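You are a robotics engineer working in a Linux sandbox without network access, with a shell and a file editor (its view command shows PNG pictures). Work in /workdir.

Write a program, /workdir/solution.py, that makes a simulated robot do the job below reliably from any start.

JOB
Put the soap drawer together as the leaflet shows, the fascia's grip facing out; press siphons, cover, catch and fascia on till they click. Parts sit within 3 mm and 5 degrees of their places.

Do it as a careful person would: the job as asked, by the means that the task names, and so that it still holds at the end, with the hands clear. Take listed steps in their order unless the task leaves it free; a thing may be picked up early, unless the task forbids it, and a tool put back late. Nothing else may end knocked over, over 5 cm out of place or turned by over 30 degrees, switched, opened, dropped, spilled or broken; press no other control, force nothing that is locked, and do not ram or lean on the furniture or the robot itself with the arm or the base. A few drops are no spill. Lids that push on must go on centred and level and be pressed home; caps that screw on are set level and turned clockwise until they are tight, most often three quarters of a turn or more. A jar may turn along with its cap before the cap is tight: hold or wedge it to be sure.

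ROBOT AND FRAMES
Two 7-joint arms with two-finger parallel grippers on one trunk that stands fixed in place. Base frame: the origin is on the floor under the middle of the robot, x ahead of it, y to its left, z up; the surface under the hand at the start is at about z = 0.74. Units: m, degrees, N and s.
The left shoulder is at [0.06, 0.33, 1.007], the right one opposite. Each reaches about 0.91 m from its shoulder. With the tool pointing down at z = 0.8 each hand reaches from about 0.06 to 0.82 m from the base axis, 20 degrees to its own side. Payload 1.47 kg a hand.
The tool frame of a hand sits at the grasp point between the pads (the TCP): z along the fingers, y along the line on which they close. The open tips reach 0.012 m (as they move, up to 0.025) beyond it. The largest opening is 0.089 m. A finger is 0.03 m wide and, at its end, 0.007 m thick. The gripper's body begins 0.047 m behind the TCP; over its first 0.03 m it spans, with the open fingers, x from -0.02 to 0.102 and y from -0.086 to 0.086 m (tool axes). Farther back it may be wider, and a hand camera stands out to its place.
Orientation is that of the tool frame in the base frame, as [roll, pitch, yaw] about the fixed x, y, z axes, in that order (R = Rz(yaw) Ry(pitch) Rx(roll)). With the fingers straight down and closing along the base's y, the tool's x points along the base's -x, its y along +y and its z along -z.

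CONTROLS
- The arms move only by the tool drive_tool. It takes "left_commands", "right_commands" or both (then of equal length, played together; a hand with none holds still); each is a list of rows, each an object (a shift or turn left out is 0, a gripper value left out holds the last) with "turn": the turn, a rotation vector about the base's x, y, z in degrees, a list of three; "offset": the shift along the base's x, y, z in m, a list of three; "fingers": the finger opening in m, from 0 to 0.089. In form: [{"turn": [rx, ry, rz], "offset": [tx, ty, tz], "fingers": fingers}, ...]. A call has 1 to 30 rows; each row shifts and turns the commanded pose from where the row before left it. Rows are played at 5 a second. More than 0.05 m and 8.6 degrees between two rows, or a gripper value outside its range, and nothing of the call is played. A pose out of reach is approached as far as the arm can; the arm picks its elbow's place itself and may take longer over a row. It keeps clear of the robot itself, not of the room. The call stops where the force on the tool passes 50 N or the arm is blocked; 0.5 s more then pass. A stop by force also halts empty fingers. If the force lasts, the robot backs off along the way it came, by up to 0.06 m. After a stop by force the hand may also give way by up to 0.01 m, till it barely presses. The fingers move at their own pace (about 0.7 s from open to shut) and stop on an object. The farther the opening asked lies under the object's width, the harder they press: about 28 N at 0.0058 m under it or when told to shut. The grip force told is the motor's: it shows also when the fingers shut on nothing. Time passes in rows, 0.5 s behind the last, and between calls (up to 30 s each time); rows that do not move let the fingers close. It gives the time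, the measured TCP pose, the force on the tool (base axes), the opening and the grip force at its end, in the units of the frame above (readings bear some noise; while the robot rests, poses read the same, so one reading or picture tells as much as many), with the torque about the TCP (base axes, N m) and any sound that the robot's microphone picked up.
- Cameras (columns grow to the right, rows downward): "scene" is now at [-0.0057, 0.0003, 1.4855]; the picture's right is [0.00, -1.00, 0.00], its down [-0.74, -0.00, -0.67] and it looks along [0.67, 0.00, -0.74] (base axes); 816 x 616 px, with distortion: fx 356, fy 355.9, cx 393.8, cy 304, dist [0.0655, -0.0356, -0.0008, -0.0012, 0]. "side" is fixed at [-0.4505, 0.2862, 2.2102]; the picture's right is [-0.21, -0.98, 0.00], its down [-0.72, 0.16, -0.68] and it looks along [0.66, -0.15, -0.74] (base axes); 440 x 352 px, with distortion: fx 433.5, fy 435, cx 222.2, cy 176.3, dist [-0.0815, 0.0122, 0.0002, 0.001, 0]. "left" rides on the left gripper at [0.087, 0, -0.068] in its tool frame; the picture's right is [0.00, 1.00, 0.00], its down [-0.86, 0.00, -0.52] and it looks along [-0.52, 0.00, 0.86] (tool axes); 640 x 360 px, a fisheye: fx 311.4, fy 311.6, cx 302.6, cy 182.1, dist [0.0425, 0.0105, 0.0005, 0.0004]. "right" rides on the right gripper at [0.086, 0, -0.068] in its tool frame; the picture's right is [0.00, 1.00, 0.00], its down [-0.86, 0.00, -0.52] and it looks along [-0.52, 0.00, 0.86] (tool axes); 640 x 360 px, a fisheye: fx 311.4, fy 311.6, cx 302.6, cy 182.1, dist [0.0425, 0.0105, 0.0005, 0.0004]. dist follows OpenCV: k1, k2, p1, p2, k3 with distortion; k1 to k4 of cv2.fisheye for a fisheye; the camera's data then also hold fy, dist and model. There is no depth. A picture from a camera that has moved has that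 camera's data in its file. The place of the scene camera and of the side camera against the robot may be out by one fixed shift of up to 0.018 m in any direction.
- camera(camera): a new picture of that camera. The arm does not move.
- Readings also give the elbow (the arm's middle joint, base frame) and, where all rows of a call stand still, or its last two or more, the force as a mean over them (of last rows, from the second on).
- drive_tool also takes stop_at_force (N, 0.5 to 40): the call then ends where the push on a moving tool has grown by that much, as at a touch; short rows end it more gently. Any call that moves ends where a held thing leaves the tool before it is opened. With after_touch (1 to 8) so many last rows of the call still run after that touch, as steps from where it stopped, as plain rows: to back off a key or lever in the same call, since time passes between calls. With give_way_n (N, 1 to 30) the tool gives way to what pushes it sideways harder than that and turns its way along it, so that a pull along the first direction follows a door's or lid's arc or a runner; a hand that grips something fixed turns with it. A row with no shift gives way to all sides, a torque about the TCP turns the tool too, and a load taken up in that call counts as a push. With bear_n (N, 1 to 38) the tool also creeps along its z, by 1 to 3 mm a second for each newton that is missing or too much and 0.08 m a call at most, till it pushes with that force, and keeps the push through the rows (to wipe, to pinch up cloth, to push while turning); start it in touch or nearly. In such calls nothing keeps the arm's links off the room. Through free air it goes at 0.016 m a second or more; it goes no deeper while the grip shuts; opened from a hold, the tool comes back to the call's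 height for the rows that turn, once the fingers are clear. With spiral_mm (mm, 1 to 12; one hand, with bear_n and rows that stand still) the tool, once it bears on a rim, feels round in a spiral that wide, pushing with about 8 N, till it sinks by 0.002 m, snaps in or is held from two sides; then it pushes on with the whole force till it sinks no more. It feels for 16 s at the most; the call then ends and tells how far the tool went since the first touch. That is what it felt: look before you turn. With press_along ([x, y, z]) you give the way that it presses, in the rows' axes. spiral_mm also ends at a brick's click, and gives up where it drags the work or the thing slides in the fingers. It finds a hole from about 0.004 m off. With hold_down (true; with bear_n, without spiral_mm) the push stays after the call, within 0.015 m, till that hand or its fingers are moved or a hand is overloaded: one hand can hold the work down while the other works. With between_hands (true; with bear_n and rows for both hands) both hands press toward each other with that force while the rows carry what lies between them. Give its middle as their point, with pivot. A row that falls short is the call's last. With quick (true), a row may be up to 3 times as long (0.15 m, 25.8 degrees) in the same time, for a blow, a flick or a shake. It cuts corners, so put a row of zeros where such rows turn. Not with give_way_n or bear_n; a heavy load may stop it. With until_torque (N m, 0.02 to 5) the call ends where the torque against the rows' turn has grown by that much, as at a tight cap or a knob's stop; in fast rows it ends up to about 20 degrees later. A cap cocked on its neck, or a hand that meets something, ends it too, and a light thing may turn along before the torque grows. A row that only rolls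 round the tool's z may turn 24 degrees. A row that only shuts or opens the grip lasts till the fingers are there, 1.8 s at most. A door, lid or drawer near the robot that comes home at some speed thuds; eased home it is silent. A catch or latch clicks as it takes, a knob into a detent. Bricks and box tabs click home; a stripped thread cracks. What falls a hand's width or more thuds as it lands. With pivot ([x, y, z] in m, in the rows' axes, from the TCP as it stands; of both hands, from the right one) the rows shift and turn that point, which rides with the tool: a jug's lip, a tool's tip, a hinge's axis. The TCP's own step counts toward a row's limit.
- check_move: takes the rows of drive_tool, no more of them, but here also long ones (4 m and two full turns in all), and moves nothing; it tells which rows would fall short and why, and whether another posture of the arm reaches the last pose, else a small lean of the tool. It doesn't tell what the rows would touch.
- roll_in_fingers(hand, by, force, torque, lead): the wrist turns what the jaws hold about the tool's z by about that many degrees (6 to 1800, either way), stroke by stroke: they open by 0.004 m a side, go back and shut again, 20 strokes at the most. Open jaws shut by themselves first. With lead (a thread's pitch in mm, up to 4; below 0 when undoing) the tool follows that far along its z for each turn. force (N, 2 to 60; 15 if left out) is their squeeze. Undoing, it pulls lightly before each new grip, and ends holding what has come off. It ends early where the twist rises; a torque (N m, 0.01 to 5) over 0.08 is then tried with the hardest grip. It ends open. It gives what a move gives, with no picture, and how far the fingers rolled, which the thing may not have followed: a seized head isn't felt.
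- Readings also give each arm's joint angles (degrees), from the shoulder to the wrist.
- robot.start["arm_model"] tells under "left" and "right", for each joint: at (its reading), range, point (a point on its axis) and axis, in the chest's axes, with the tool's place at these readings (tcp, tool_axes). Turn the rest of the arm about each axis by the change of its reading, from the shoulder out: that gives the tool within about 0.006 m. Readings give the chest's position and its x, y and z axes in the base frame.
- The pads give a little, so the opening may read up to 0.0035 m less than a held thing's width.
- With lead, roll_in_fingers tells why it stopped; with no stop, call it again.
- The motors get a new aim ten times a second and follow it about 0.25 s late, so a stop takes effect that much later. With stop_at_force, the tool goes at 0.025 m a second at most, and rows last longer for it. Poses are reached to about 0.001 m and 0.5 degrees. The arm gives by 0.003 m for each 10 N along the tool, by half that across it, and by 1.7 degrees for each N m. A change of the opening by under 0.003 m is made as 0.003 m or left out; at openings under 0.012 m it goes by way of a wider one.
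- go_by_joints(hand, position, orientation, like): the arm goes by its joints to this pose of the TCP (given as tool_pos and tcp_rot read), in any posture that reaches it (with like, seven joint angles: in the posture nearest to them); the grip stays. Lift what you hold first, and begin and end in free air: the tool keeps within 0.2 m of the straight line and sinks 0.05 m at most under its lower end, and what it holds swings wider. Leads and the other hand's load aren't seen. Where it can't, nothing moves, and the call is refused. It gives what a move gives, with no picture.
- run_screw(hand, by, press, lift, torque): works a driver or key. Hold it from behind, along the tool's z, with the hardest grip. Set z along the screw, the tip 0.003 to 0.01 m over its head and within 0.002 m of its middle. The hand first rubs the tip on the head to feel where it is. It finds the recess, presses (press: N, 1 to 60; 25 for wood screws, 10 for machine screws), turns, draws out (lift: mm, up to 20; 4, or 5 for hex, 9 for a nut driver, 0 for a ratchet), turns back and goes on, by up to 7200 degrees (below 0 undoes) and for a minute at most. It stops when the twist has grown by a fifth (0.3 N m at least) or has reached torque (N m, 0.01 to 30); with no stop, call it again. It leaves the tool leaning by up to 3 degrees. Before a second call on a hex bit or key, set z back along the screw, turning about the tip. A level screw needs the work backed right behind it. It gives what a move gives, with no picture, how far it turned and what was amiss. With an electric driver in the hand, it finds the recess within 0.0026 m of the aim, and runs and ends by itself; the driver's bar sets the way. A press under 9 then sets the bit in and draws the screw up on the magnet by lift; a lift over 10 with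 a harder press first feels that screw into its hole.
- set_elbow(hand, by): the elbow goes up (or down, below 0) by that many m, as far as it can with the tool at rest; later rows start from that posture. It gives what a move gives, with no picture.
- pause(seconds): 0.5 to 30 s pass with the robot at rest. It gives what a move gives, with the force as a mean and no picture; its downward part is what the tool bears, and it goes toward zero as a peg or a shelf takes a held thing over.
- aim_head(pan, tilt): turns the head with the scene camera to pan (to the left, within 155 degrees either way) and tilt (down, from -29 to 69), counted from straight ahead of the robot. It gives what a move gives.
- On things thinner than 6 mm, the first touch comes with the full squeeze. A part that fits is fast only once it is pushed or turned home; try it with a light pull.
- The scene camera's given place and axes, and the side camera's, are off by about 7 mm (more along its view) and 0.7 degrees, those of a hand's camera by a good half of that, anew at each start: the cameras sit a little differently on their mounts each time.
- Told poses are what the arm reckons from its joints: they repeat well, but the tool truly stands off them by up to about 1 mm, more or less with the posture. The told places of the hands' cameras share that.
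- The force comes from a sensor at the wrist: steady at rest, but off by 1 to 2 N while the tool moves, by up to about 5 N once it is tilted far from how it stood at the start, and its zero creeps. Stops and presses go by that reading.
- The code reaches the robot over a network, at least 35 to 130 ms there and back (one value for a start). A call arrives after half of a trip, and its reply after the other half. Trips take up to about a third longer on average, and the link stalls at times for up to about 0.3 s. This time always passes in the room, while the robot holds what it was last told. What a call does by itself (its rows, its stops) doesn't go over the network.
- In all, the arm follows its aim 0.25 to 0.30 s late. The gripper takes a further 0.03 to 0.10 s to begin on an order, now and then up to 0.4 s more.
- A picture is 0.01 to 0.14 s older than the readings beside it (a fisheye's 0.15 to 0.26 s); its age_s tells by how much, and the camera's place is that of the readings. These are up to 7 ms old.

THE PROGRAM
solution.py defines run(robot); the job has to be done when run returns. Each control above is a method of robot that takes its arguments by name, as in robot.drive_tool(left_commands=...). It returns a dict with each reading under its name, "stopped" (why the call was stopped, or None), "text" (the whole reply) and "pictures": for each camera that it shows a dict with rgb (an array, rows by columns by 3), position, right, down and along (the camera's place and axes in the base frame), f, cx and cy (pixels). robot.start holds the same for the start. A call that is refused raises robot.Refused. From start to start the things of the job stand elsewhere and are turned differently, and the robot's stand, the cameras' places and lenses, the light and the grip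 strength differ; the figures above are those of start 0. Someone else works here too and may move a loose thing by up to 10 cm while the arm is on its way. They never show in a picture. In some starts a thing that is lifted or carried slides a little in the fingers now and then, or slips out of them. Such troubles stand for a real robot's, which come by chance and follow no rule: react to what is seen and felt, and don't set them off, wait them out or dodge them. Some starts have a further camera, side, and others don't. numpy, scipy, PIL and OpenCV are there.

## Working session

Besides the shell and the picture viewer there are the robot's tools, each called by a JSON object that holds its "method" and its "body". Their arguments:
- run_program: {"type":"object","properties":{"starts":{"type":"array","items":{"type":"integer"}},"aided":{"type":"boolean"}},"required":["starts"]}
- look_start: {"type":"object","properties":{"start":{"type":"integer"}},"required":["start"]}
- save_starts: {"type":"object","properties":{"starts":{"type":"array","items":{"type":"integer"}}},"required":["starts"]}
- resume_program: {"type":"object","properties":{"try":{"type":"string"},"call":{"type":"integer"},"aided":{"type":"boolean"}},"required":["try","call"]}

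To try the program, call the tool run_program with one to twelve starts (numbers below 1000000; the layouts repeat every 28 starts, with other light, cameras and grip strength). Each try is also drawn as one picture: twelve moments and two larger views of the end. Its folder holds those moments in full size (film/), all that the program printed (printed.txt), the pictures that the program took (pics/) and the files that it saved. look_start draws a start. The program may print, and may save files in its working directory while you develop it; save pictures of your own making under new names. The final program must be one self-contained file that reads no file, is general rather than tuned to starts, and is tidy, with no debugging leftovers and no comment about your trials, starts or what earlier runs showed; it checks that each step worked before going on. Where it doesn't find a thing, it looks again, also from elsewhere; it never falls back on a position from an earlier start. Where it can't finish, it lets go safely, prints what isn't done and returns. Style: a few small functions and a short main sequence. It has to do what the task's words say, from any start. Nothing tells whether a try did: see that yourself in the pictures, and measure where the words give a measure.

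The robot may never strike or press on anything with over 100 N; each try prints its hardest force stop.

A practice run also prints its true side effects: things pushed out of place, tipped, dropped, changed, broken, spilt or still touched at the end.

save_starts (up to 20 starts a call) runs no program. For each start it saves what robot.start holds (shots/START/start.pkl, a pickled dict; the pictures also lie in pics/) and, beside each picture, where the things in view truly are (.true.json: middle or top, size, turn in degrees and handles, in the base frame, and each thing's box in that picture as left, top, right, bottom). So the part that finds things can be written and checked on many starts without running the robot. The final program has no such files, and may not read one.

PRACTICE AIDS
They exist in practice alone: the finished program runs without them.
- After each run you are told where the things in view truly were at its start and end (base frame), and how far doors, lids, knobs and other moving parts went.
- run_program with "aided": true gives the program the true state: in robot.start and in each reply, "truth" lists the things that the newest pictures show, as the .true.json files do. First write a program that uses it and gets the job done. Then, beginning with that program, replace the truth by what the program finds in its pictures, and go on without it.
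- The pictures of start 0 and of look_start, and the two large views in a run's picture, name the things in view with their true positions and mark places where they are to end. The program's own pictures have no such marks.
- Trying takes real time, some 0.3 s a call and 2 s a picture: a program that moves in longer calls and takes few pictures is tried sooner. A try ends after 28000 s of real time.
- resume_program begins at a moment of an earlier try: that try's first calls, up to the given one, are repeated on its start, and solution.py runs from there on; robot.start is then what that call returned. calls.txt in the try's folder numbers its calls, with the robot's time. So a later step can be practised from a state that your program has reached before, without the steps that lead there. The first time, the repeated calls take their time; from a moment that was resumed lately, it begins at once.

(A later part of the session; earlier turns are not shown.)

```bash
cd /workdir; cat src/g_plan.py
```

```text
# ---------------------------------------------------------------- planning

ROUGH = 3.0     # a grasp that costs this much will do to move a part, but not to seat it
RELEASE = 10.0


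@dataclass
class Grasp:
    name: str
    tool: np.ndarray        # the tool's pose for the pick
    hold: np.ndarray        # the thing's pose in the tool frame
    width: float
    opening: float
    cost: float
    origin: np.ndarray = None   # where to put the thing back


@dataclass
class Move:
    cost: float
    arm: Arm
    grasp: Grasp
    target: np.ndarray


def grasps(name, pose):
    """The ways to grip a resting thing from above: plumb or leaning, and square to it or askew."""
    kind, found = KINDS[name], []
    vertical = np.argmax(abs(pose[2, :3]))
    up = np.eye(3)[vertical] * np.sign(pose[2, vertical])
    for corners, axis, side in product(kind.handles, {0, 1, 2} - {vertical}, (1, -1)):
        frame = np.eye(4)
        frame[:3, :3] = np.transpose([np.cross(side * np.eye(3)[axis], up), side * np.eye(3)[axis], up])
        handle = apply(inv(frame), corners)
        (length, width, height), middle = np.ptp(handle, axis=0), (handle.min(0) + handle.max(0)) / 2
        depth = min(kind.depth if up[2] > 0 else 26, height - min(2.5, height / 5))
        round_about = kind.symmetry > 2 and vertical == 2
        skews = (0, 14, -14, 30, -30) if kind.size < 150 else (0,)
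        for lean, skew in product((0, 15, -15, 28, -28, 35, -35, 45, -45, 58, -58), skews):
            for along in (-15, 65, -65) if length > 150 else {0, 3.5 * np.sign(lean) * (length < 30)}:
                tip = middle + (along, 0, height / 2 - depth + 15 * abs(np.sin(np.radians(lean))))
                square = frame @ shift(*tip) @ turn(y=lean) @ DOWN @ shift(z=-tip_depth(min(width, OPEN)))
                tool = pose @ frame @ shift(*tip) @ turn(z=skew) @ inv(frame @ shift(*tip)) @ square
                cost = abs(lean) / 40 + 0.7 * (axis != kind.pinch and not round_about) + (abs(along) > 60) * (ROUGH if up[2] > 0 else 0.5)
                cost += (ROUGH + abs(skew) / 20) * (skew != 0 and not round_about) + ROUGH * (corners is not kind.handles[-1])
                opening = min(OPEN, width + 22 + abs(skew) / 2 * (not round_about))
                if width < (9 if name == "shell" else 76) and depth > 11 * abs(np.sin(np.radians(2 * lean))) * (up[2] > 0):
                    found.append(Grasp(name, tool, inv(square), width, opening, cost))
    return found


def picks(bench, arm, name, pose, goal=None, limit=np.inf):
    """The grasps that the arm can take, the easiest first, with their costs.

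    If a goal is given, only those count that keep the hand off the table there.
    """
    kind, found = KINDS[name], []
    own = [] if kind.symmetry > 2 else bounds(pose, kind.bulk)
    boxes = bench.boxes(name, margin=2) + own
    options = [grasp for grasp in grasps(name, pose) if grasp.cost < limit
               and (goal is None or room(goal @ inv(grasp.hold), hand_balls(grasp.width), []) > 1.5)]
    for opening in {grasp.opening for grasp in options}:
        group = [grasp for grasp in options if grasp.opening == opening]
        costs = ease(bench, arm, np.array([grasp.tool for grasp in group]), opening, boxes, (backed, lifted))
        found += [(cost + grasp.cost, grasp) for cost, grasp in zip(costs, group) if np.isfinite(cost)]
    return sorted(found, key=lambda pick: pick[0])


def placings(bench, arm, grasp, targets, extra):
    """The moves that set a held thing down at the targets; `extra` is added to their costs."""
    boxes = bench.boxes(grasp.name, margin=1)
    costs = extra + ease(bench, arm, targets @ inv(grasp.hold), grasp.width + RELEASE, boxes, (backed, lifted))
    return [Move(cost, arm, grasp, target) for cost, target in zip(costs, targets) if np.isfinite(cost)]


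def moves(bench, name, pose, targets, extra=0.0, limit=np.inf):
    """The ways to take a thing from its pose to one of the targets with one hand, the best first."""
    found = []
    for arm in bench.arms if len(targets) else ():
        options = (placings(bench, arm, grasp, targets, cost + extra)
                   for cost, grasp in picks(bench, arm, name, pose, targets[0], limit))
        found += [move for group in islice(filter(None, options), 3) for move in group]
    return sorted(found, key=lambda move: move.cost)


def plan_insert(bench, name, pose):
    kind = KINDS[name]
    if pose[2, 2] < 0.9 and name not in PLATES:
        return None
    found = moves(bench, name, pose, bench.poses["shell"] @ shift(*kind.seat) @ kind.turns, limit=ROUGH)
    return found[0] if found else None


def leeway(bench, name, poses):
    """How far a thing at each of these poses is from all others, with room kept for the fascia."""
    kept = [KINDS["fascia"].solids[0] + KINDS["fascia"].seat]
    boxes = bench.boxes(name) + ([] if name == "shell" else bounds(bench.poses["shell"], kept))
    return gap(apply(poses, skin(KINDS[name].solids + kept * (name == "shell"), 30)), boxes).min(-1)


def spots(bench, name, rest):
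    """Free poses within easy reach for a thing that rests in this way, and how far each is out of the way."""
    kind = KINDS[name]
    grid = np.array(list(product(range(350, 660, 30), range(-480, 481, 30), [0])), float)
    here = kind.centre(bench.poses.get(name, bench.poses["shell"]))
    reaches = np.array([norm((grid - arm.shoulder)[:, :2], axis=1) for arm in bench.arms])
    costs = norm(grid - here, axis=1) / 500 + ramp(reaches.min(0), 520, 700) + 0.5 * ramp(reaches.max(0), 560, 700)
    costs += 4 * ramp(gap(grid, bench.boxes(name)), 75 + kind.size / 3, 20)
    chosen = []
    while len(chosen) < 12:
        chosen.append((grid[costs.argmin()], costs.min()))
        costs += 3 * ramp(norm(grid - chosen[-1][0], axis=1), 90, 0)
    poses = np.array([kind.resting(rest, x, y, yaw) for (x, y, _), _ in chosen for yaw in range(0, 360, 30)])
    free = leeway(bench, name, poses) > 25
    return poses[free], np.repeat([cost for _, cost in chosen], 12)[free]


def next_cost(bench, name, pose):
    """What the step costs that takes a part on from this pose: to its seat, or up on its feet."""
    if pose[2, 2] > 0.9 or name in PLATES:
        move = plan_insert(bench, name, pose)
        return move.cost if move else np.inf
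    goal = None if name == "fascia" else UPRIGHT
    return min((cost for arm in bench.arms for cost, _ in picks(bench, arm, name, pose, goal, ROUGH)), default=np.inf)


def best_onward(bench, name, options):
    """Of these moves, the one that is best together with the step after it, at the cost of both."""
    tried = []
    for move in sorted(options, key=lambda move: move.cost):
        if len(tried) < 30 and sum(np.isfinite(cost) for cost, _ in tried) < 5:
            if not any(KINDS[name].alike(move.target, old.target, 5, 5) for _, old in tried):
                tried.append((move.cost + next_cost(bench, name, move.target), move))
    cost, move = min(tried, key=lambda pair: pair[0], default=(np.inf, None))
    return replace(move, cost=cost) if np.isfinite(cost) else None


def plan_transfer(bench, name, rest):
    """A move that leaves a part resting in this way, within easy reach."""
    pose = bench.poses[name]
    limit = ROUGH if rest[2, 2] - pose[2, 2] > 0.5 else np.inf
    return best_onward(bench, name, moves(bench, name, pose, *spots(bench, name, rest), limit))


def awkwardness(bench, poses):
    """How hard the seats are to reach with the shell at each of these poses."""
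    total = 0
    for name in ORDER:
        if name not in bench.seated:
            seats = apply(poses, [KINDS[name].seat])[:, 0]
            here = bench.poses.get(name, bench.poses["shell"])[:3, 3]
            nearest = min(bench.arms, key=lambda arm: norm(here - arm.shoulder))
            total += np.min([(np.maximum(0, norm((seats - arm.shoulder)[:, :2], axis=1) - 620) / 45) ** 2
                             + arm.crossing(seats) + (arm is not nearest) * (9 if name in PLATES else 0.5)
                             for arm in bench.arms], 0)
    return total


def plan_shell(bench):
    """A move that makes the seats clearly easier to reach, if there is one."""
    pose = bench.poses["shell"]
    now = awkwardness(bench, pose[None])[0] + 20 * (leeway(bench, "shell", pose) < 8)
    poses = np.array([shift(x, y) @ turn(z=yaw) @ shift(*-pose[:3, 3]) @ pose for x, y, yaw in
                      product(range(420, 700, 30), range(-240, 421, 30), range(-180, 180, 30))])
    distance, angle = apart(poses, pose)
    costs = awkwardness(bench, poses) + distance / 200 + angle / 150
    for i in np.flatnonzero(costs < now - 2):
        free = leeway(bench, "shell", poses[i])
        costs[i] += ramp(free, 90, 25) if free > 25 else np.inf
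    best = [i for i in np.argsort(costs)[:60] if costs[i] < now - 2]
    found = moves(bench, "shell", pose, poses[best], costs[best])
    return found[0] if found else None


def hands_apart(first, second):
    """The gap between the hands of two grasps on one thing."""
    a, b = (hand_balls(grasp.opening) for grasp in (first, second))
    distances = norm(apply(inv(first.hold), a[:, :3])[:, None] - apply(inv(second.hold), b[:, :3]), axis=-1)
    return (distances - a[:, None, 3] - b[:, 3]).min()


def plan_handover(bench, name):
    """One move up to a meeting place, and one by the other hand from there to a standing pose."""
    meetings = np.array([shift(x, y, 190) @ turn(z=yaw) @ turn(x=roll) for x, y, yaw, roll in
                         product((450, 540), (-80, 0, 80), range(0, 360, 30), (35, 55))])
    boxes, options = bench.boxes(name, margin=20), []
    targets, extra = spots(bench, name, UPRIGHT)
    for giver in bench.arms:
        taker = bench.other(giver)
        takes = [(grasp, ease(bench, taker, meetings @ inv(grasp.hold), grasp.opening, boxes, (backed,)))
                 for grasp in grasps(name, UPRIGHT) if grasp.cost < 0.4]
        for cost, first in picks(bench, giver, name, bench.poses[name])[:8]:
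            giving = cost + ease(bench, giver, meetings @ inv(first.hold), OPEN, boxes, (backed,))
            for second, taking in takes:
                costs = giving + taking + second.cost
                if np.isfinite(costs.min()) and hands_apart(first, second) > 12:
                    options.append((Move(costs.min(), giver, first, meetings[costs.argmin()]), second))
    for up, second in sorted(options, key=lambda option: option[0].cost)[:4]:
        down = best_onward(bench, name, placings(bench, bench.other(up.arm), second, targets, extra))
        if down:
            return up, down
    return None


def tilts(grasp):
    """The shell's poses as it is tipped over the rim that the fingers point to, that rim over the origin."""
    body = KINDS["shell"].solids[0]
    lip = np.append(np.sign(inv(grasp.hold)[:2, 2].round(2)) * body.max(0)[:2], RIM)
    poses = [turn(*angle * unit(np.cross(lip, (0, 0, -1)))) @ shift(*-lip) for angle in range(0, 151, 25)]
    return np.array([lifted(pose, 45 - min(apply(pose, body)[:, 2].min(), room(pose @ inv(grasp.hold), hand_balls(0), [])))
                     for pose in poses])


def plan_tipping(bench):
    """An arm, a grasp on the shell, and the tool's way as it tips the shell out over a free place."""
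    boxes, options = bench.boxes("shell", margin=10), []
    grid = np.array(list(product(range(400, 601, 50), range(-400, 401, 50), [0])), float)
    crowding = 6 * ramp(gap(grid, bench.boxes()), 180, 40) + abs(grid[:, 1]) / 400
    for arm in bench.arms:
        leaning = [(cost - 8 * grasp.tool[2, 2], grasp) for cost, grasp in picks(bench, arm, "shell", bench.poses["shell"])
                   if -0.9 < grasp.tool[2, 2] < -0.7]
        for (cost, grasp), i in product(sorted(leaning, key=lambda pick: pick[0])[:3], np.argsort(crowding)[:12]):
            shells = shift(*grid[i]) @ np.array([turn(z=yaw) for yaw in range(0, 360, 30)])[:, None] @ tilts(grasp)
            costs = ease(bench, arm, np.vstack(shells) @ inv(grasp.hold), 3, boxes).reshape(len(shells), -1).mean(1)
            costs[gap(apply(shells, skin(KINDS["shell"].solids, 40)), boxes).min((1, 2)) < 0] = np.inf
            options.append((cost + crowding[i] + costs.min(), arm, grasp, shells[costs.argmin()] @ inv(grasp.hold)))
    cost, *plan = min(options, key=lambda option: option[0], default=[np.inf])
    return plan if np.isfinite(cost) else None


def plan_touch(bench, arm, name, points, leans, ways=()):
    """The cost and the tool pose with which the shut fingers best touch one of these points from above."""
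    ahead = np.degrees(np.arctan2(*(points[0] - arm.shoulder)[1::-1]))
    options = [(lean, heading) for lean in leans for heading in ((90, -90) if lean else range(0, 360, 30))]
    tools = np.array([shift(*point) @ turn(z=ahead) @ turn(y=-lean) @ turn(z=heading) @ DOWN @ shift(z=-tip_depth(0))
                      for point in points for lean, heading in options])
    costs = ease(bench, arm, tools, 0, bench.boxes(name, margin=2), (lifted, *ways)) + 5 * (1 + tools[:, 2, 2])
    return costs.min(), tools[costs.argmin()]


def plan_drag(bench, name):
    """An arm, a tool pose that presses on the top of a far part, and the shifts that draw it nearer."""
    kind, pose, options = KINDS[name], bench.poses[name], []
    corners, body = kind.solids[-1], skin(kind.solids, 15)
    points = apply(pose, skin([kind.middle + (corners - kind.middle) * np.clip(1 - 36 / np.ptp(corners, axis=0), 0, 0.5)], 30))
    points[:, 2] = apply(pose, corners)[:, 2].max()
    boxes = bench.boxes(name, margin=3)
    least = min(0, gap(apply(pose, body), boxes).min() - 2)
    for arm, aside, length, first in product(bench.arms, range(-250, 251, 50), (170, 130, 90, 50), (0, 1)):
        ahead = turn(z=np.degrees(np.arctan2(*(kind.centre(pose) - arm.shoulder)[1::-1])))
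        pulls = [shift(*apply(ahead, [step])[0]) for step in ((0, first * aside, 0), (-length, aside, 0))]
        swept = np.array(line(pose, pulls[0] @ pose) + line(pulls[0] @ pose, pulls[1] @ pose))
        distance = norm((kind.centre(swept[-1]) - arm.shoulder)[:2])
        if gap(apply(swept, body), boxes).min() > least:
            options.append((max(distance, 630) / 40 + (length + abs(aside)) / 200 + first / 10, arm, pulls))
    for _, arm, pulls in sorted(options, key=lambda option: option[0])[:12]:
        ways = [lambda tools, pull=pull: pull @ tools for pull in pulls]
        cost, tool = plan_touch(bench, arm, name, np.unique(points.round(), axis=0), (25, 40, 52), ways)
        if np.isfinite(cost):
            return arm, tool, pulls
    return None
```

```bash
cd /workdir; cat src/h_job.py; cat dev/build.sh; cat dev/dbg.py
```

```text
# ---------------------------------------------------------------- handling

UNDER_HAND = (4, 4, 0.7, 0.3, 0.3, 2)
NUDGES = [(0, 0), (1.5, 0), (-1.5, 0), (0, 1.5), (0, -1.5)]


def touch(arm, goal, force, pace=1.0):
    """Goes slowly toward the goal till something pushes back; tells whether it did."""
    return bool(arm.play(rows_between(arm.pose, goal, pace), stop_at_force=force))


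def back_off(arm, distance=HOVER):
    arm.play(rows_between(arm.pose, backed(arm.pose, distance), 14))


def close_on(arm, grasp, origin):
    arm.grip(0)
    if abs(arm.opening - grasp.width) > 4.5:
        raise Failed(f"the fingers missed the {grasp.name}")
    arm.held = replace(grasp, origin=origin)


def seen_hold(arm, shot):
    """The held part's pose in the tool frame as a picture shows it; it may have sagged since the grip."""
    held, kind = arm.held, KINDS[arm.held.name]
    if arm.opening < held.width - 5:
        arm.held = None
        raise Failed(f"the {held.name} slipped out of the fingers")
    level = shot.tool @ turn(y=np.degrees(np.arctan2(-shot.tool[2, 0], -shot.tool[2, 2])))
    spread = (0.6, 1, 2.5, 0.7, 0.5, 1) if kind.size < 50 else (1.2, 1, 2.5, 0.7, 2, 1)
    pose, support = refine(kind, [shot], shot.tool @ held.hold, [], spread, level)
    if support < 0.25:
        raise Failed(f"the {held.name} does not sit in the fingers as it should")
    return inv(shot.tool) @ pose


def pick(bench, arm, grasp):
    """Looks once more from just above, grips the thing and lifts it."""
    name, kind, planned = grasp.name, KINDS[grasp.name], bench.poses[grasp.name]
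    hover = backed(grasp.tool)
    park(bench, bench.other(arm))
    opening = OPEN if room(hover, hand_balls(OPEN), bench.boxes()) > 12 else grasp.opening
    travel(bench, arm, hover, opening, then=[grasp.tool])
    seen = update(bench, name, [arm.snap()], around(kind.centre(planned), 120 + kind.size / 2))
    if not seen or not kind.alike(planned, seen[0].pose, 8, 12):
        raise Failed(f"the {name} is not where it was")
    pose = min(seen[0].pose @ kind.turns, key=lambda one: apart(one, planned)[1])
    tool = pose @ inv(planned) @ grasp.tool
    arm.move(backed(tool, 30), opening=grasp.opening)
    arm.move(tool, pace=4, stop_at_force=8)
    close_on(arm, grasp, pose)
    del bench.poses[name]
    arm.move(lifted(arm.pose, 25), pace=8)


def let_go(arm):
    """Opens the fingers a little and draws them back."""
    arm.grip(arm.opening + RELEASE)
    arm.held = None
    back_off(arm)


def put_down(bench, arm, target):
    name, tool = arm.held.name, target @ inv(arm.held.hold)
    travel(bench, arm, lifted(tool, 35), floor=15 if name == "shell" else 85, then=[tool])
    touch(arm, lifted(tool, 7), 6, 4) or touch(arm, lifted(tool, -3), 3)
    if arm.pose[2, 3] > tool[2, 3] + (25 if name in ("shell", "fascia") else 12):
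        raise Failed(f"something is in the way of the {name}")
    let_go(arm)
    bench.poses[name] = target


def carry_out(bench, move):
    pick(bench, move.arm, move.grasp)
    put_down(bench, move.arm, move.target)


def hand_over(bench, up, down):
    """One hand lifts the part and holds it out; the other takes it and stands it on the table."""
    giver, taker = up.arm, down.arm
    pick(bench, giver, up.grasp)
    travel(bench, giver, up.target @ inv(giver.held.hold))
    hold = seen_hold(giver, giver.snap())
    pose = giver.pose @ hold
    travel(bench, taker, backed(pose @ inv(down.grasp.hold)), OPEN, then=[pose @ inv(down.grasp.hold)])
    pose, support = refine(KINDS[up.grasp.name], [taker.snap()], pose, arm_boxes(giver), (3, 2, 2, 1, 2, 1), pose)
    if support < 0.3:
        raise Failed(f"the {up.grasp.name} is not where it should be held out")
    taker.move(pose @ inv(down.grasp.hold), opening=down.grasp.opening, pace=5, stop_at_force=8)
    close_on(taker, down.grasp, down.target)
    let_go(giver)
    back_off(giver, 30)
    park(bench, giver)
    put_down(bench, taker, down.target)


def drag(bench, name, arm, tool, pulls):
    """Presses lightly on the top of a part that is too far off to be gripped, and draws it nearer."""
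    park(bench, bench.other(arm))
    travel(bench, arm, lifted(tool, 30), 0, then=[tool, *(pull @ tool for pull in pulls)])
    if not touch(arm, lifted(tool, -10), 4, 2):
        raise Failed(f"the {name} was not felt")
    way = [arm.pose, arm.pose, *(pull @ arm.pose for pull in pulls)]
    arm.play([row for a, b in zip(way, way[1:]) for row in rows_between(a, b, 9)], bear_n=5, press_along=[0, 0, -1])
    back_off(arm)
    bench.poses[name] = pulls[-1] @ bench.poses[name]


def tip_out(bench, arm, grasp, way):
    """Tips a part that has fallen into the shell out on the table, and stands the shell back."""
    pick(bench, arm, grasp)
    travel(bench, arm, way[0], floor=45, then=way[1:])
    arm.move(*way[1:])
    arm.play([{"offset": [0, 0, step]} for step in (0.02, -0.02) * 3])
    arm.move(*way[-2::-1])
    put_down(bench, arm, arm.held.origin)


def line_up(bench, arm, seat, hold):
    """Holds the part just over its seat, by pictures of the rim and the part; returns the part's hold."""
    for _ in range(4):
        goal = bench.poses["shell"] @ seat @ inv(hold)
        travel(bench, arm, lifted(goal, RIM + 10 - seat[2, 3]), then=[goal])
        shot = arm.snap()
        hold = seen_hold(arm, shot)
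        boxes = bounds(shot.tool @ hold, KINDS[arm.held.name].solids, 2) + bench.boxes(*bench.poses, margin=2)
        shell, support = refine(KINDS["shell"], [shot], bench.poses["shell"], boxes, UNDER_HAND)
        if support < 0.5:
            raise Failed("the shell is not where it was")
        bench.poses["shell"] = shell
        if apart(shell @ seat @ inv(hold), goal)[0] < 7:
            return hold
    raise Failed(f"the {arm.held.name} does not settle over its seat")


def lower_in(bench, arm, seat):
    """Lowers the part into its seat, feeling round a little if it catches on the way."""
    hold, height = arm.held.hold, RIM + 8 - seat[2, 3]
    for along, across in NUDGES:
        hold = line_up(bench, arm, seat, hold)
        goal = bench.poses["shell"] @ seat @ inv(hold)
        sideways = goal[:3, 1] * (1, 1, 0)
        goal = shift(*along * np.cross(sideways, (0, 0, 1)) + across * sideways) @ goal
        arm.move(lifted(goal, height))
        touch(arm, lifted(goal, 5), 7, 4) or touch(arm, lifted(goal, -5), 5)
        if arm.pose[2, 3] < goal[2, 3] + 3.5 or "snap" in arm.heard:
            return
        arm.move(lifted(goal, height), pace=10)
    raise Failed(f"the {arm.held.name} does not go into its seat")


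def press(arm, forces):
    """Presses down, harder each time, till a click has been heard; tells whether it has."""
    for force in forces:
        if "snap" not in arm.heard:
            touch(arm, lifted(arm.pose, -2 - force / 3), force)
    return "snap" in arm.heard


def press_on_top(bench, name):
    """Presses a part home with the tips of the shut fingers; tells whether that gave a click."""
    top = apply(bench.poses["shell"] @ bench.seated[name], [(0, 0, KINDS[name].solids[-1][:, 2].max())])
    cost, tool, arm = min(((*plan_touch(bench, arm, name, top, (0, 20, 35)), arm) for arm in bench.arms),
                          key=lambda option: option[0])
    if not np.isfinite(cost):
        return False
    park(bench, bench.other(arm))
    travel(bench, arm, lifted(tool, 30), 0, then=[tool])
    arm.heard = ""
    touch(arm, lifted(tool, -6), 4, 2)
    if not press(arm, (25, 40)):
        arm.play(rows_between(arm.pose, lifted(arm.pose, -16), 0.8))
    arm.play(rows_between(arm.pose, lifted(tool, 40), 10))
    return "snap" in arm.heard


def insert(bench, move):
    """Takes a part to its seat and presses it home; what gives no click is looked at."""
    arm, name, kind = move.arm, move.grasp.name, KINDS[move.grasp.name]
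    seat = inv(bench.poses["shell"]) @ move.target
    pick(bench, arm, move.grasp)
    arm.heard = ""
    try:
        lower_in(bench, arm, seat)
        press(arm, (14, 24, 34) * kind.clicks)
    except Failed:
        if arm.held or norm((arm.pose @ move.grasp.hold)[:2, 3] - move.target[:2, 3]) > 20:
            raise
    let_go(arm)
    bench.seated[name] = seat
    if "snap" not in arm.heard:
        bench.doubtful.add(name)


def secure(bench, name):
    """Makes sure of a part that was left at its seat without a click."""
    if not sits(bench, name):
        bench.poses[name] = bench.poses["shell"] @ bench.seated.pop(name)
        bench.doubtful.remove(name)
        raise Failed(f"the {name} did not end in its seat")
    if KINDS[name].clicks and not press_on_top(bench, name):
        bench.unclicked.append(name)
    bench.doubtful.remove(name)


# ---------------------------------------------------------------- the job

def advance(bench, name):
    """Takes a part one step nearer to its seat."""
    if name in bench.seated:
        return secure(bench, name)
    locate(bench, name)
    direct = plan_insert(bench, name, bench.poses[name])
    if direct and direct.cost < 5:
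        return insert(bench, direct)
    if name == "fascia" and bench.poses[name][2, 2] < 0.9:
        if name in bench.sure and (pair := plan_handover(bench, name)):
            return hand_over(bench, *pair)
    elif name in bench.sure and (move := plan_transfer(bench, name, UPRIGHT)):
        if not direct or move.cost < direct.cost:
            return carry_out(bench, move)
    if direct:
        return insert(bench, direct)
    if move := plan_transfer(bench, name, KINDS[name].rests[0]):
        return carry_out(bench, move)
    if plan := plan_drag(bench, name):
        return drag(bench, name, *plan)
    raise Failed(f"there is no way to take the {name}")


def set_down(bench, arm):
    """Puts a held thing back where it was taken, or else lowers it where the hand is."""
    try:
        put_down(bench, arm, arm.held.origin)
    except Failed:
        if arm.held:
            touch(arm, lifted(arm.pose, -room(arm.pose, load_balls(arm, OPEN), []) - 2), 4, 4)
            let_go(arm)


def recover(bench, name):
    """Frees both hands after a failure, and notes where to look for a thing that was dropped."""
    holder = min(bench.arms, key=lambda arm: room(arm.pose, hand_balls(OPEN), bench.boxes()) + arm.opening)
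    for arm in sorted(bench.arms, key=lambda arm: bool(arm.held)):
        if arm.held:
            set_down(bench, arm)
        elif room(arm.pose, hand_balls(arm.opening), bench.boxes() + arm_boxes(bench.other(arm))) < 45:
            let_go(arm)
    if name not in (*bench.poses, *bench.seated):
        bench.poses[name] = KINDS[name].resting(KINDS[name].rests[0], *holder.pose[:2, 3])
        bench.sure.discard(name)


def persist(bench, name, step, done):
    """Repeats a step till it is done, looking afresh at the shell after each failure."""
    failed = False
    for _ in range(16):
        try:
            if failed:
                locate(bench, "shell")
            failed = False
            step(bench, name)
            if done():
                return
        except Failed as problem:
            print(f"Trying again, as {problem}.")
            failed = True
            recover(bench, name)
    raise Failed(f"the {name} could not be put in place")


def bring_near(bench, name):
    if move := plan_shell(bench):
        carry_out(bench, move)
        locate(bench, name)


def run(robot):
    bench = Bench(robot)
    try:
        get_bearings(bench)
        persist(bench, "shell", bring_near, lambda: True)
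        for name in ORDER:
            persist(bench, name, advance, lambda: name in bench.seated.keys() - bench.doubtful)
        for arm in bench.arms:
            park(bench, arm)
    except Failed as problem:
        print(f"Stopping, as {problem}.")
    missing = [name for name in ORDER if name not in bench.seated or name in (*bench.doubtful, *bench.unclicked)]
    print("Not home: " + ", ".join(missing) if missing else "The soap drawer is together.")
#!/bin/bash
# build.sh [files...] : development build;  build.sh final : the clean program
cd /workdir
if [ "$1" = final ]; then cat src/[a-z]_*.py > solution.py; else cat src/[a-z]_*.py "$@" dev/dbg.py > solution.py; fi
python3 -m py_compile solution.py && wc -l solution.py


# ---- development wrapper
import pickle as _pk, time as _tm, traceback as _tb, inspect as _in
np.set_printoptions(precision=1,suppress=True,linewidth=170)
_LOG=[]; _T0=_tm.time(); _STATE={'calls':0}; _OUT=[]
_TN={'shell':'soap drawer shell','gate':'liquid gate','divider':'prewash divider','cover':'softener cover','catch':'release catch','fascia':'drawer fascia','block':'slotted block'}
def dbg(*a):
    b=_STATE.get('bench'); r=b.arms[0].readings if b else {}
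    line=' '.join(['[%3.0f|c%d|p%d]'%(r.get('clock',0),_STATE['calls'],len(_LOG)-1)]+[('%.2f'%x if isinstance(x,(float,np.floating)) else str(x)) for x in a])
    with open('log.txt','a') as f: f.write(line+'\n')
def pz(T):
    return '(%.1f %.1f %.1f | %.1f %.1f %.1f)'%(*T[:3,3],*Rotation.from_matrix(T[:3,:3]).as_euler('zyx',degrees=True)[::-1])
def _lean(T): return np.degrees(np.arccos(min(1,-T[2,2])))
def _show(m): return m and '%s c%.1f lean %.0f>%.0f w%.0f g%.1f at(%.0f,%.0f)'%(m.arm.side[0],m.cost,_lean(m.grasp.tool),_lean(m.target@inv(m.grasp.hold)),m.grasp.width,m.grasp.cost,*m.target[:2,3])
def _truth(name):
    for o in _STATE.get('truth') or []:
        if o['name']==_TN.get(name,name): return 'true(%.0f %.0f %.0f y%.0f t%.0f)'%(*(np.array(o['centre'])*1000-(0,0,740)),o['yaw'],o['tilt'])
    return ''
def _wrap(name,before=None,after=None,owner=None):
    f=getattr(owner,name) if owner else globals().get(name)
    if f is None: return
    def g(*a,**k):
        s=before(*a,**k) if before else None
        r=f(*a,**k)
        if after: after(r,s,*a,**k)
        return r
    setattr(owner,name,g) if owner else globals().__setitem__(name,g)
def _bench(r,s,self,robot): _STATE['bench']=self
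_wrap('__init__',after=_bench,owner=Bench)
def _shot(r,s,self,arm,picture):
    b=_STATE['bench']; self.index=len(_LOG)
    tag=[f.function for f in _in.stack(0)[1:12] if f.function not in('g','_shot','snap','__init__','look')][0]
    _LOG.append(dict(tag=tag,cam=arm.side,pic=picture,mount=arm.mount.copy(),table=arm.table,colour=arm.table_colour,poses=dict(b.poses),seated=dict(b.seated),
        held=arm.held and (arm.held.name,arm.held.hold.copy()),truth=arm.readings.get('truth'),state={k:v for k,v in arm.readings.items() if k not in('pictures','arm_model','text','truth')}))
_wrap('__init__',after=_shot,owner=Shot)
def _call(r,s,self,control,**k):
    _STATE['calls']+=1
    if r.get('truth'): _STATE['truth']=r['truth']
    with open('replies.txt','a') as f: f.write('#%d %s %s %s\n%s\n'%(_STATE['calls'],self.side,control,{a:(b if 'commands' not in a else len(b)) for a,b in k.items()},r['text']))
    snd=[l for l in r['text'].splitlines() if 'sound' in l or 'heard' in l or 'microphone' in l]
    if r.get('stopped') and 'as much as was asked' not in r['stopped'] or snd: dbg('   ',self.side,control,'stopped:',str(r.get('stopped'))[:110],snd or '')
_wrap('call',after=_call,owner=Arm)
def _cf(r,s,self,poses):
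    _STATE['calls']+=1
    if not r: dbg('    cannot follow',self.side,pz(poses[-1]),self.joints)
_wrap('can_follow',after=_cf,owner=Arm)
def _upd(r,s,bench,name,shots,area):
    dbg('  see',name,' | '.join('s%.2f e%.1f up%.0f'%(o.support,o.evidence,o.pose[2,2]) for o in r),r and '(%.1f %.1f) y%.0f'%(*KINDS[name].centre(r[0].pose)[:2],np.degrees(np.arctan2(r[0].pose[1,0],r[0].pose[0,0]))),'sure' if name in bench.sure else '',_truth(name))
_wrap('update',after=_upd)
_wrap('fit_mount',after=lambda r,s,bench,arm,shots,rough: dbg('mount',arm.side,r,len(shots),pz(arm.mount),'table %.2f'%arm.table,pz(bench.poses['shell']),'sup',_STATE['support']))
def _fit(r,s,*a): _STATE['support']=r[1]
_wrap('fit',after=_fit)
def _hold(r,s,arm,shot):
    k=KINDS[arm.held.name]; c=k.centre(arm.pose@r); tl=np.degrees(np.arccos(min(1,(arm.pose@r)[2,2]))); _STATE['hold']=r
    dbg('  hold',arm.held.name,'w%.1f'%arm.opening,'s',_STATE['sup'],'d',k.centre(r)-k.centre(arm.held.hold),difference(arm.held.hold,r)[1],'est(%.0f %.0f %.0f t%.0f)'%(*c,tl),_truth(arm.held.name))
_wrap('seen_hold',after=_hold)
def _ref(r,s,kind,shots,pose,boxes,spread=None,*a):
    _STATE['sup']=r[1]
    f=_in.stack(0)[2].function
    if f in('line_up','sits','hand_over'): dbg('  refit',f,'s%.2f'%r[1],*difference(pose,r[0]))
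    elif f=='seen_hold' and r[1]<0.25: dbg('  poor hold s%.2f'%r[1])
_wrap('refine',after=_ref)
_wrap('line_up',after=lambda r,s,b,arm,seat,h: _STATE.__setitem__('goal',b.poses['shell']@seat@inv(r)))
_wrap('sits',after=lambda r,s,b,n: dbg('SITS',n,r,_truth(n),_truth('shell')))
def _touch(r,s,arm,goal,force,*a):
    if r or force>7: dbg('  touch %.0fN'%force,r,'z %.1f'%arm.pose[2,3],'from goal %s'%(arm.pose[:3,3]-_STATE['goal'][:3,3]) if 'goal' in _STATE and norm(arm.pose[:2,3]-_STATE['goal'][:2,3])<20 else 'left %.1f'%(arm.pose[2,3]-goal[2,3]),'SNAP'*('snap' in arm.heard))
_wrap('touch',after=_touch)
_wrap('swing',before=lambda self,*a: dbg('  swing',self.side,self.joints),owner=Arm)
_wrap('press_on_top',after=lambda r,*a: dbg('TOP PRESS',r))
_wrap('carry_out',before=lambda b,m: dbg('MOVE',m.grasp.name,_show(m)))
_wrap('insert',before=lambda b,m: dbg('INSERT',m.grasp.name,_show(m)),after=lambda r,s,b,m: (_STATE.get('truth') and m.arm.snap(),dbg('DONE',m.grasp.name,'DOUBT'*(m.grasp.name in b.doubtful),_truth(m.grasp.name),_truth('shell'))))
_wrap('hand_over',before=lambda b,u,d: dbg('HAND',_show(u),'/',_show(d)))
_wrap('drag',before=lambda b,n,arm,tool,pulls: dbg('DRAG',n,arm.side,pz(tool),*[p[:2,3] for p in pulls]))
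def _failed(r,s,self,*a): dbg('!! Failed:',*a,*([pz(x.pose) for x in _STATE['bench'].arms] if 'slipped' in a[0] else []))
_wrap('__init__',after=_failed,owner=Failed)
_run=run
def run(robot):
    try: _run(robot)
    except BaseException as e:
        dbg('CRASH',_tb.format_exc()); print('CRASH',repr(e))
    finally:
        dbg('seated',list(_STATE['bench'].seated))
        dbg('END real %.0f cpu %.0f'%(_tm.time()-_T0,_tm.process_time()))
        _pk.dump(_LOG,open('log.pkl','wb'))
```

```bash
cd /workdir/dev; cat off.py; cat t_plan.py; cat cases.py; cat /tmp/sub.py; cat t_tumble.py
```

```text
"""offline harness"""
import glob,pickle,sys,time,json
_src=''.join(open(f).read() for f in sorted(glob.glob('/workdir/src/[a-z]_*.py')))
open('/tmp/all_src.py','w').write(_src)
exec(compile(_src,'/tmp/all_src.py','exec'))
np.set_printoptions(precision=2,suppress=True,linewidth=170)
def pz(T):
    return '(%.1f %.1f %.1f | %.1f %.1f %.1f)'%(*T[:3,3],*Rotation.from_matrix(T[:3,:3]).as_euler('xyz',degrees=True))
class FakeRobot:
    class Refused(Exception): pass
    def __init__(s,start): s.start=start
def start_of(n): return pickle.load(open(f'/workdir/shots/{n%28}/start.pkl','rb'))
def truth_of(n):
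    t={}
    for f in glob.glob(f'/workdir/shots/{n%28}/pics/*.true.json'):
        j=json.load(open(f))
        for o in (j if isinstance(j,list) else j.get('things',j)): t[o['name']]=o
    return t
TN={'shell':'soap drawer shell','gate':'liquid gate','divider':'prewash divider','blue siphon':'blue siphon','green siphon':'green siphon','cover':'softener cover','catch':'release catch','fascia':'drawer fascia','block':'slotted block'}
def load(run):
    run=run if '/' in run else '/workdir/runs/'+run
    L=pickle.load(open(run+'/log.pkl','rb'))
    n=int(run.split('start')[-1])
    rb=FakeRobot(start_of(n)); shots=[]; col={}
    for v in L:
        a=Arm(rb,v['cam'],v['state'])
        if 'mount' in v: a.mount=v['mount']; a.table=v['table']
        s=Shot(a,v['pic']); s.tag=v.get('tag'); s.log=v
        if v.get('colour') is not None: a.table_colour=v['colour']
        else: a.table_colour=col.setdefault(v['cam'],table_colour(s))
        shots.append(s)
    return shots
def start_shots(n):
    st=start_of(n); rb=FakeRobot(st); out=[]
    for side in('left','right'):
        a=Arm(rb,side,st); s=Shot(a,st['pictures'][side]); a.table_colour=table_colour(s); out.append(s)
    return out
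def mont(ims,cols,out='/tmp/a.png',sc=1):
    ims=[i if i.ndim==3 else np.dstack([i]*3) for i in ims]
    ims=[cv2.resize(i,None,fx=sc,fy=sc,interpolation=cv2.INTER_CUBIC) if sc!=1 else i for i in ims]
    h=max(i.shape[0] for i in ims); w=max(i.shape[1] for i in ims)
    rows=-(-len(ims)//cols)
    M=np.zeros((h*rows,w*cols,3),np.uint8)
    for k,i in enumerate(ims):
        M[k//cols*h:k//cols*h+i.shape[0],k%cols*w:k%cols*w+i.shape[1]]=np.clip(i,0,255)
    cv2.imwrite(out,M[...,::-1])
def draw(shot,items,sc=1,crop=None,boxes=()):
    im=cv2.resize(shot.rgb,None,fx=sc,fy=sc,interpolation=cv2.INTER_CUBIC); px=[]
    for kind,pose in items:
        m=measure(shot,kind,pose,boxes,3)
        if m is None: continue
        for p,c in zip(m[1],m[4]):
            cv2.circle(im,tuple(np.int32(np.round(((p+0.5)*sc-0.5)*16))),12,(255,255*float(c),0),-1,cv2.LINE_8,4)
        px.append(m[1])
    if crop and px:
        c=(np.vstack(px).min(0)+np.vstack(px).max(0))/2*sc
        x,y=np.clip(c-np.array(crop)/2,0,np.array(im.shape[1::-1])-crop).astype(int)
        im=im[y:y+crop[1],x:x+crop[0]]
    return im
def rectified(shot,area,cell,z=0):
    x,y=np.meshgrid(np.arange(area[0],area[2],cell),np.arange(area[1],area[3],cell))
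    p=shot.project(np.stack([x.ravel(),y.ravel(),0*x.ravel()+z],1)).reshape(*x.shape,2).astype(np.float32)
    return cv2.remap(shot.rgb,p[...,0],p[...,1],cv2.INTER_LINEAR)
def true_pose(name,truth):
    o=[o for o in truth or [] if o['name']==TN.get(name)]
    if not o: return None
    o=o[0]; k=KINDS[name]; x,y,z=np.array(o['centre'])*1000-(0,0,740); yaw=o['yaw']
    if name=='shell': return shift(x,y)@turn(z=yaw)@shift(0,12,0)
    if name=='block': return shift(x,y)@turn(z=yaw+90)
    if name in PLATES: return shift(x,y,4)@turn(z=yaw) if o['tilt']<5 and abs(z-38)<2 else None
    if o['tilt']<3 and abs(z-k.middle[2])<2: return k.resting(UPRIGHT,x,y,yaw)
    if abs(o['tilt']-88)<4 and z<14: return k.resting(k.rests[0],x,y,yaw+90*('siphon' in name))
from off import *
def true_poses(n):
    T=truth_of(n); P={}
    for name,tn in TN.items():
        k=KINDS[name]
        if name=='block': continue
        o=T[tn]; x,y=np.array(o['centre'][:2])*1000; yaw=o['yaw']
        if name=='shell': P[name]=shift(x,y)@turn(z=yaw)@shift(0,12,0)
        elif name in PLATES: P[name]=shift(x,y,4)@turn(z=yaw)
        elif 'siphon' in name: P[name]=k.resting(ON_FRONT,x,y,yaw+90)
        else: P[name]=k.resting(k.rests[0],x,y,yaw)
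    P['block']=shift(*(P['gate'][:3,3]+P['divider'][:3,3])/2-(0,0,4))@turn(z=T['liquid gate']['yaw'])
    P['leaflet']={10:shift(790,-130)@turn(z=-103),12:shift(780,-130)@turn(z=-90),24:shift(772,-177)@turn(z=-85),16:shift(794,-266)@turn(z=-92),17:shift(849,-89)@turn(z=-97),0:shift(862,-58)@turn(z=-94),5:shift(827,-72)@turn(z=-99),11:shift(812,-159)@turn(z=-92),3:shift(822,-12)@turn(z=-90),9:shift(847,34)@turn(z=-91)}.get(n,shift(860,-30)@turn(z=-90))
    return P
def lean(T): return np.degrees(np.arccos(min(1,-T[2,2])))
def show(m): return '%s c%.1f lean %.0f>%.0f w%.0f g%.1f at(%.0f,%.0f)'%(m.arm.side[0],m.cost,lean(m.grasp.tool),lean(m.target@inv(m.grasp.hold)),m.grasp.width,m.grasp.cost,*m.target[:2,3])
def sim(n):
    b=Bench(FakeRobot(start_of(n))); b.poses=true_poses(n); t=time.time(); out=[]
    m=plan_shell(b)
    if m: out.append('SHELL '+show(m)+' %.1f>%.1f'%(awkwardness(b,b.poses['shell'][None])[0],awkwardness(b,m.target[None])[0])); b.poses['shell']=m.target
    else: out.append('shell stays %.1f'%awkwardness(b,b.poses['shell'][None])[0])
    for name in ORDER:
        o=name+':'
        for k in range(5):
            m=plan_insert(b,name,b.poses[name])
            if m and m.cost>=5 and (m2:=plan_transfer(b,name,UPRIGHT)) and m2.cost<m.cost: o+=' RESTAND(%.1f) '%m.cost+show(m2); b.poses[name]=m2.target; continue
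            if m:
                o+=' INS '+show(m); b.seated[name]=inv(b.poses['shell'])@m.target; del b.poses[name]; break
            if name=='fascia' and b.poses[name][2,2]<0.5:
                h=plan_handover(b,name)
                if h: o+=' HAND '+show(h[0])+' / '+show(h[1]); b.poses[name]=h[1].target; continue
            elif (m:=plan_transfer(b,name,UPRIGHT)): o+=' STAND '+show(m); b.poses[name]=m.target; continue
            if (m:=plan_transfer(b,name,KINDS[name].rests[0])): o+=' FETCH '+show(m); b.poses[name]=m.target; continue
            if (d:=plan_drag(b,name)): o+=' DRAG %s %.0f %s %s'%(d[0].side[0],lean(d[1]),d[2][0][:2,3].round(),d[2][1][:2,3].round()); b.poses[name]=d[2][-1]@b.poses[name]; continue
            o+=' !!!STUCK'; break
        else: o+=' !!!LOOP'
        out.append(o)
    return out,time.time()-t
if __name__=='__main__':
    for n in eval(sys.argv[1]):
        o,t=sim(n)
        if len(sys.argv)>2: o=[x for x in o if any(k in x for k in('SHELL','shell','FETCH','DRAG','!!!','HAND')) or __import__('re').search(r'c([3-9]|\d\d)\.',x)]
        print(n,'%.0fs'%t,*o,sep='\n  ',flush=True)
exec(open('/workdir/dev/off.py').read())
def cases(pattern='013_*'):
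    out=[]
    for d in sorted(glob.glob('/workdir/runs/'+pattern)):
        S=load(d); i=0
        while i<len(S):
            c=S[i].log.get('case')
            if not c: i+=1; continue
            j=i
            while j<len(S) and S[j].log.get('case') and S[j].log['case'][0]==c[0] and np.allclose(S[j].log['case'][1],c[1]): j+=1
            shots=S[i:j]; name='fascia' if c[0]=='side' else c[0]
            tr=[o for s in shots for o in (s.log['truth'] or []) if o['name']==TN.get(name,name)]
            b=Bench(FakeRobot(start_of(int(d.split('start')[1])))); b.poses=dict(shots[0].log['poses']); b.seated=dict(shots[0].log['seated'])
            out.append(dict(id='%s.%d'%(d.split('start')[1],i),tag=c[0],name=name,target=c[1],shots=shots,truth=tr[-1] if tr else None,bench=b)); i=j
    return out
def tc(c): return np.array(c['truth']['centre'])*1000-(0,0,740)
def crop(s,p,w=210,h=160):
    x,y=np.clip(s.project(np.array([p]))[0]-(w/2,h/2),0,(640-w,360-h)).astype(int)
    return s.rgb[y:y+h,x:x+w].copy()
import re
def sub(f,a,b):
    t=open('/workdir/src/'+f).read(); assert t.count(a)==1,(f,t.count(a),a); open('/workdir/src/'+f,'w').write(t.replace(a,b))
def fn(f,name,new):
    """replace a top-level function"""
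    t=open('/workdir/src/'+f).read()
    m=re.search(r'^def %s\(.*?(?=^\n\n\S|\Z)'%name,t,re.S|re.M); assert m,(f,name)
    new=new.strip('\n')
    rest=t[m.end():]
    open('/workdir/src/'+f,'w').write(t[:m.start()]+new+'\n'+rest if new else t[:m.start()]+rest.lstrip('\n'))
exec(open('/workdir/dev/cases.py').read())
C=[c for c in cases(sys.argv[1]) if c['truth'] and c['tag']!='side' and len(c['shots'])==3]
ims=[]
for c in C:
    k,b,shots=KINDS[c['name']],c['bench'],c['shots']; t=time.time()
    area=around(c['target'],90+k.size/2); boxes=b.boxes(c['name'],margin=0.5)
    reg=recognise(b,c['name'],shots,area)
    G=tumbled_guesses(k,shots,area,boxes); t1=time.time()-t
    R=[refine(k,shots,g,boxes,(3,3,3,6,6,6)) for g in G]
    i=int(np.argmax([r[1] for r in R])); p,s=R[i]
    fill=filling(k,shots,apply(p,k.core),boxes).mean()
    print('%-6s %-7s'%(c['id'],c['name'][:7]),'true',tc(c).round(),'t%3.0f'%c['truth']['tilt'],'| reg',('%.2f d%.0f'%(reg[0].support,norm(k.centre(reg[0].pose)-tc(c))) if reg else '-'),'| #%d s%.2f f%.2f d%.1f t%.0f'%(i,s,fill,norm(k.centre(p)-tc(c)),np.degrees(np.arccos(p[2,2]))),'%.0fs %.0fs'%(t1,time.time()-t),flush=True)
```

```bash
cd /workdir/runs; ls | tr '\n' ' ' | tail -c 700; echo; grep -v "  see " 013_start68/log.txt | head -12 | cut -c1-200
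```

```text
003_start2 004_start0 005_start9 006_start9 007_start9 008_start2 008_start8 008_start9 009_start0 009_start1 009_start10 009_start12 009_start3 009_start8 010_start11 010_start17 010_start3 011_start17 011_start28 011_start3 011_start33 011_start37 011_start44 011_start49 011_start52 012_start56 012_start57 012_start58 012_start60 012_start61 012_start63 012_start65 012_start67 012_start70 012_start73 012_start77 012_start80 013_start59 013_start62 013_start64 013_start66 013_start68 013_start69 013_start74 013_start75 013_start76 013_start78 013_start79 013_start82 
[ 59|c39|p7] mount right True 4 (-0.1 2.7 -3.7 | -0.3 0.0 -0.1) table 739.97 (439.7 -2.7 0.0 | -0.0 0.0 96.8) sup 0.90
[ 93|c58|p11] mount left True 4 (0.7 0.5 -2.1 | 0.1 0.2 0.1) table 739.99 (439.4 -1.3 0.0 | -0.0 0.0 96.4) sup 0.90
[127|c64|p12] MOVE green siphon r c2.8 lean 28>62 w24 g0.7 at(440,-180)
[155|c76|p13]   touch 3N True z 32.1 left 5.2 
[163|c82|p14] INSERT green siphon r c0.3 lean 0>0 w24 g0.0 at(397,-0)
[180|c95|p16]   hold green siphon w24.0 s 0.75 d [ 0.2  0.4 -0.8] [0.1 0.1 0.2] est(397 0 80 t0) true(397 0 80 y-116 t1)
[180|c95|p16]   refit line_up s0.84 [ 0.7 -1.  -0.1] [-0.1 -0.   0.4]
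[188|c98|p16]   touch 5N True z 55.4 from goal [0.  0.3 1. ] 
[190|c99|p16]   touch 14N True z 55.4 from goal [0.5 0.4 1. ] 
[192|c100|p16]   touch 24N False z 54.9 from goal [0.8 1.  0.5] 
[196|c101|p16]     right drive_tool stopped: None ['heard: snap']
[196|c101|p16]   touch 34N False z 43.8 from goal [  1.7   3.5 -10.6] SNAP
```

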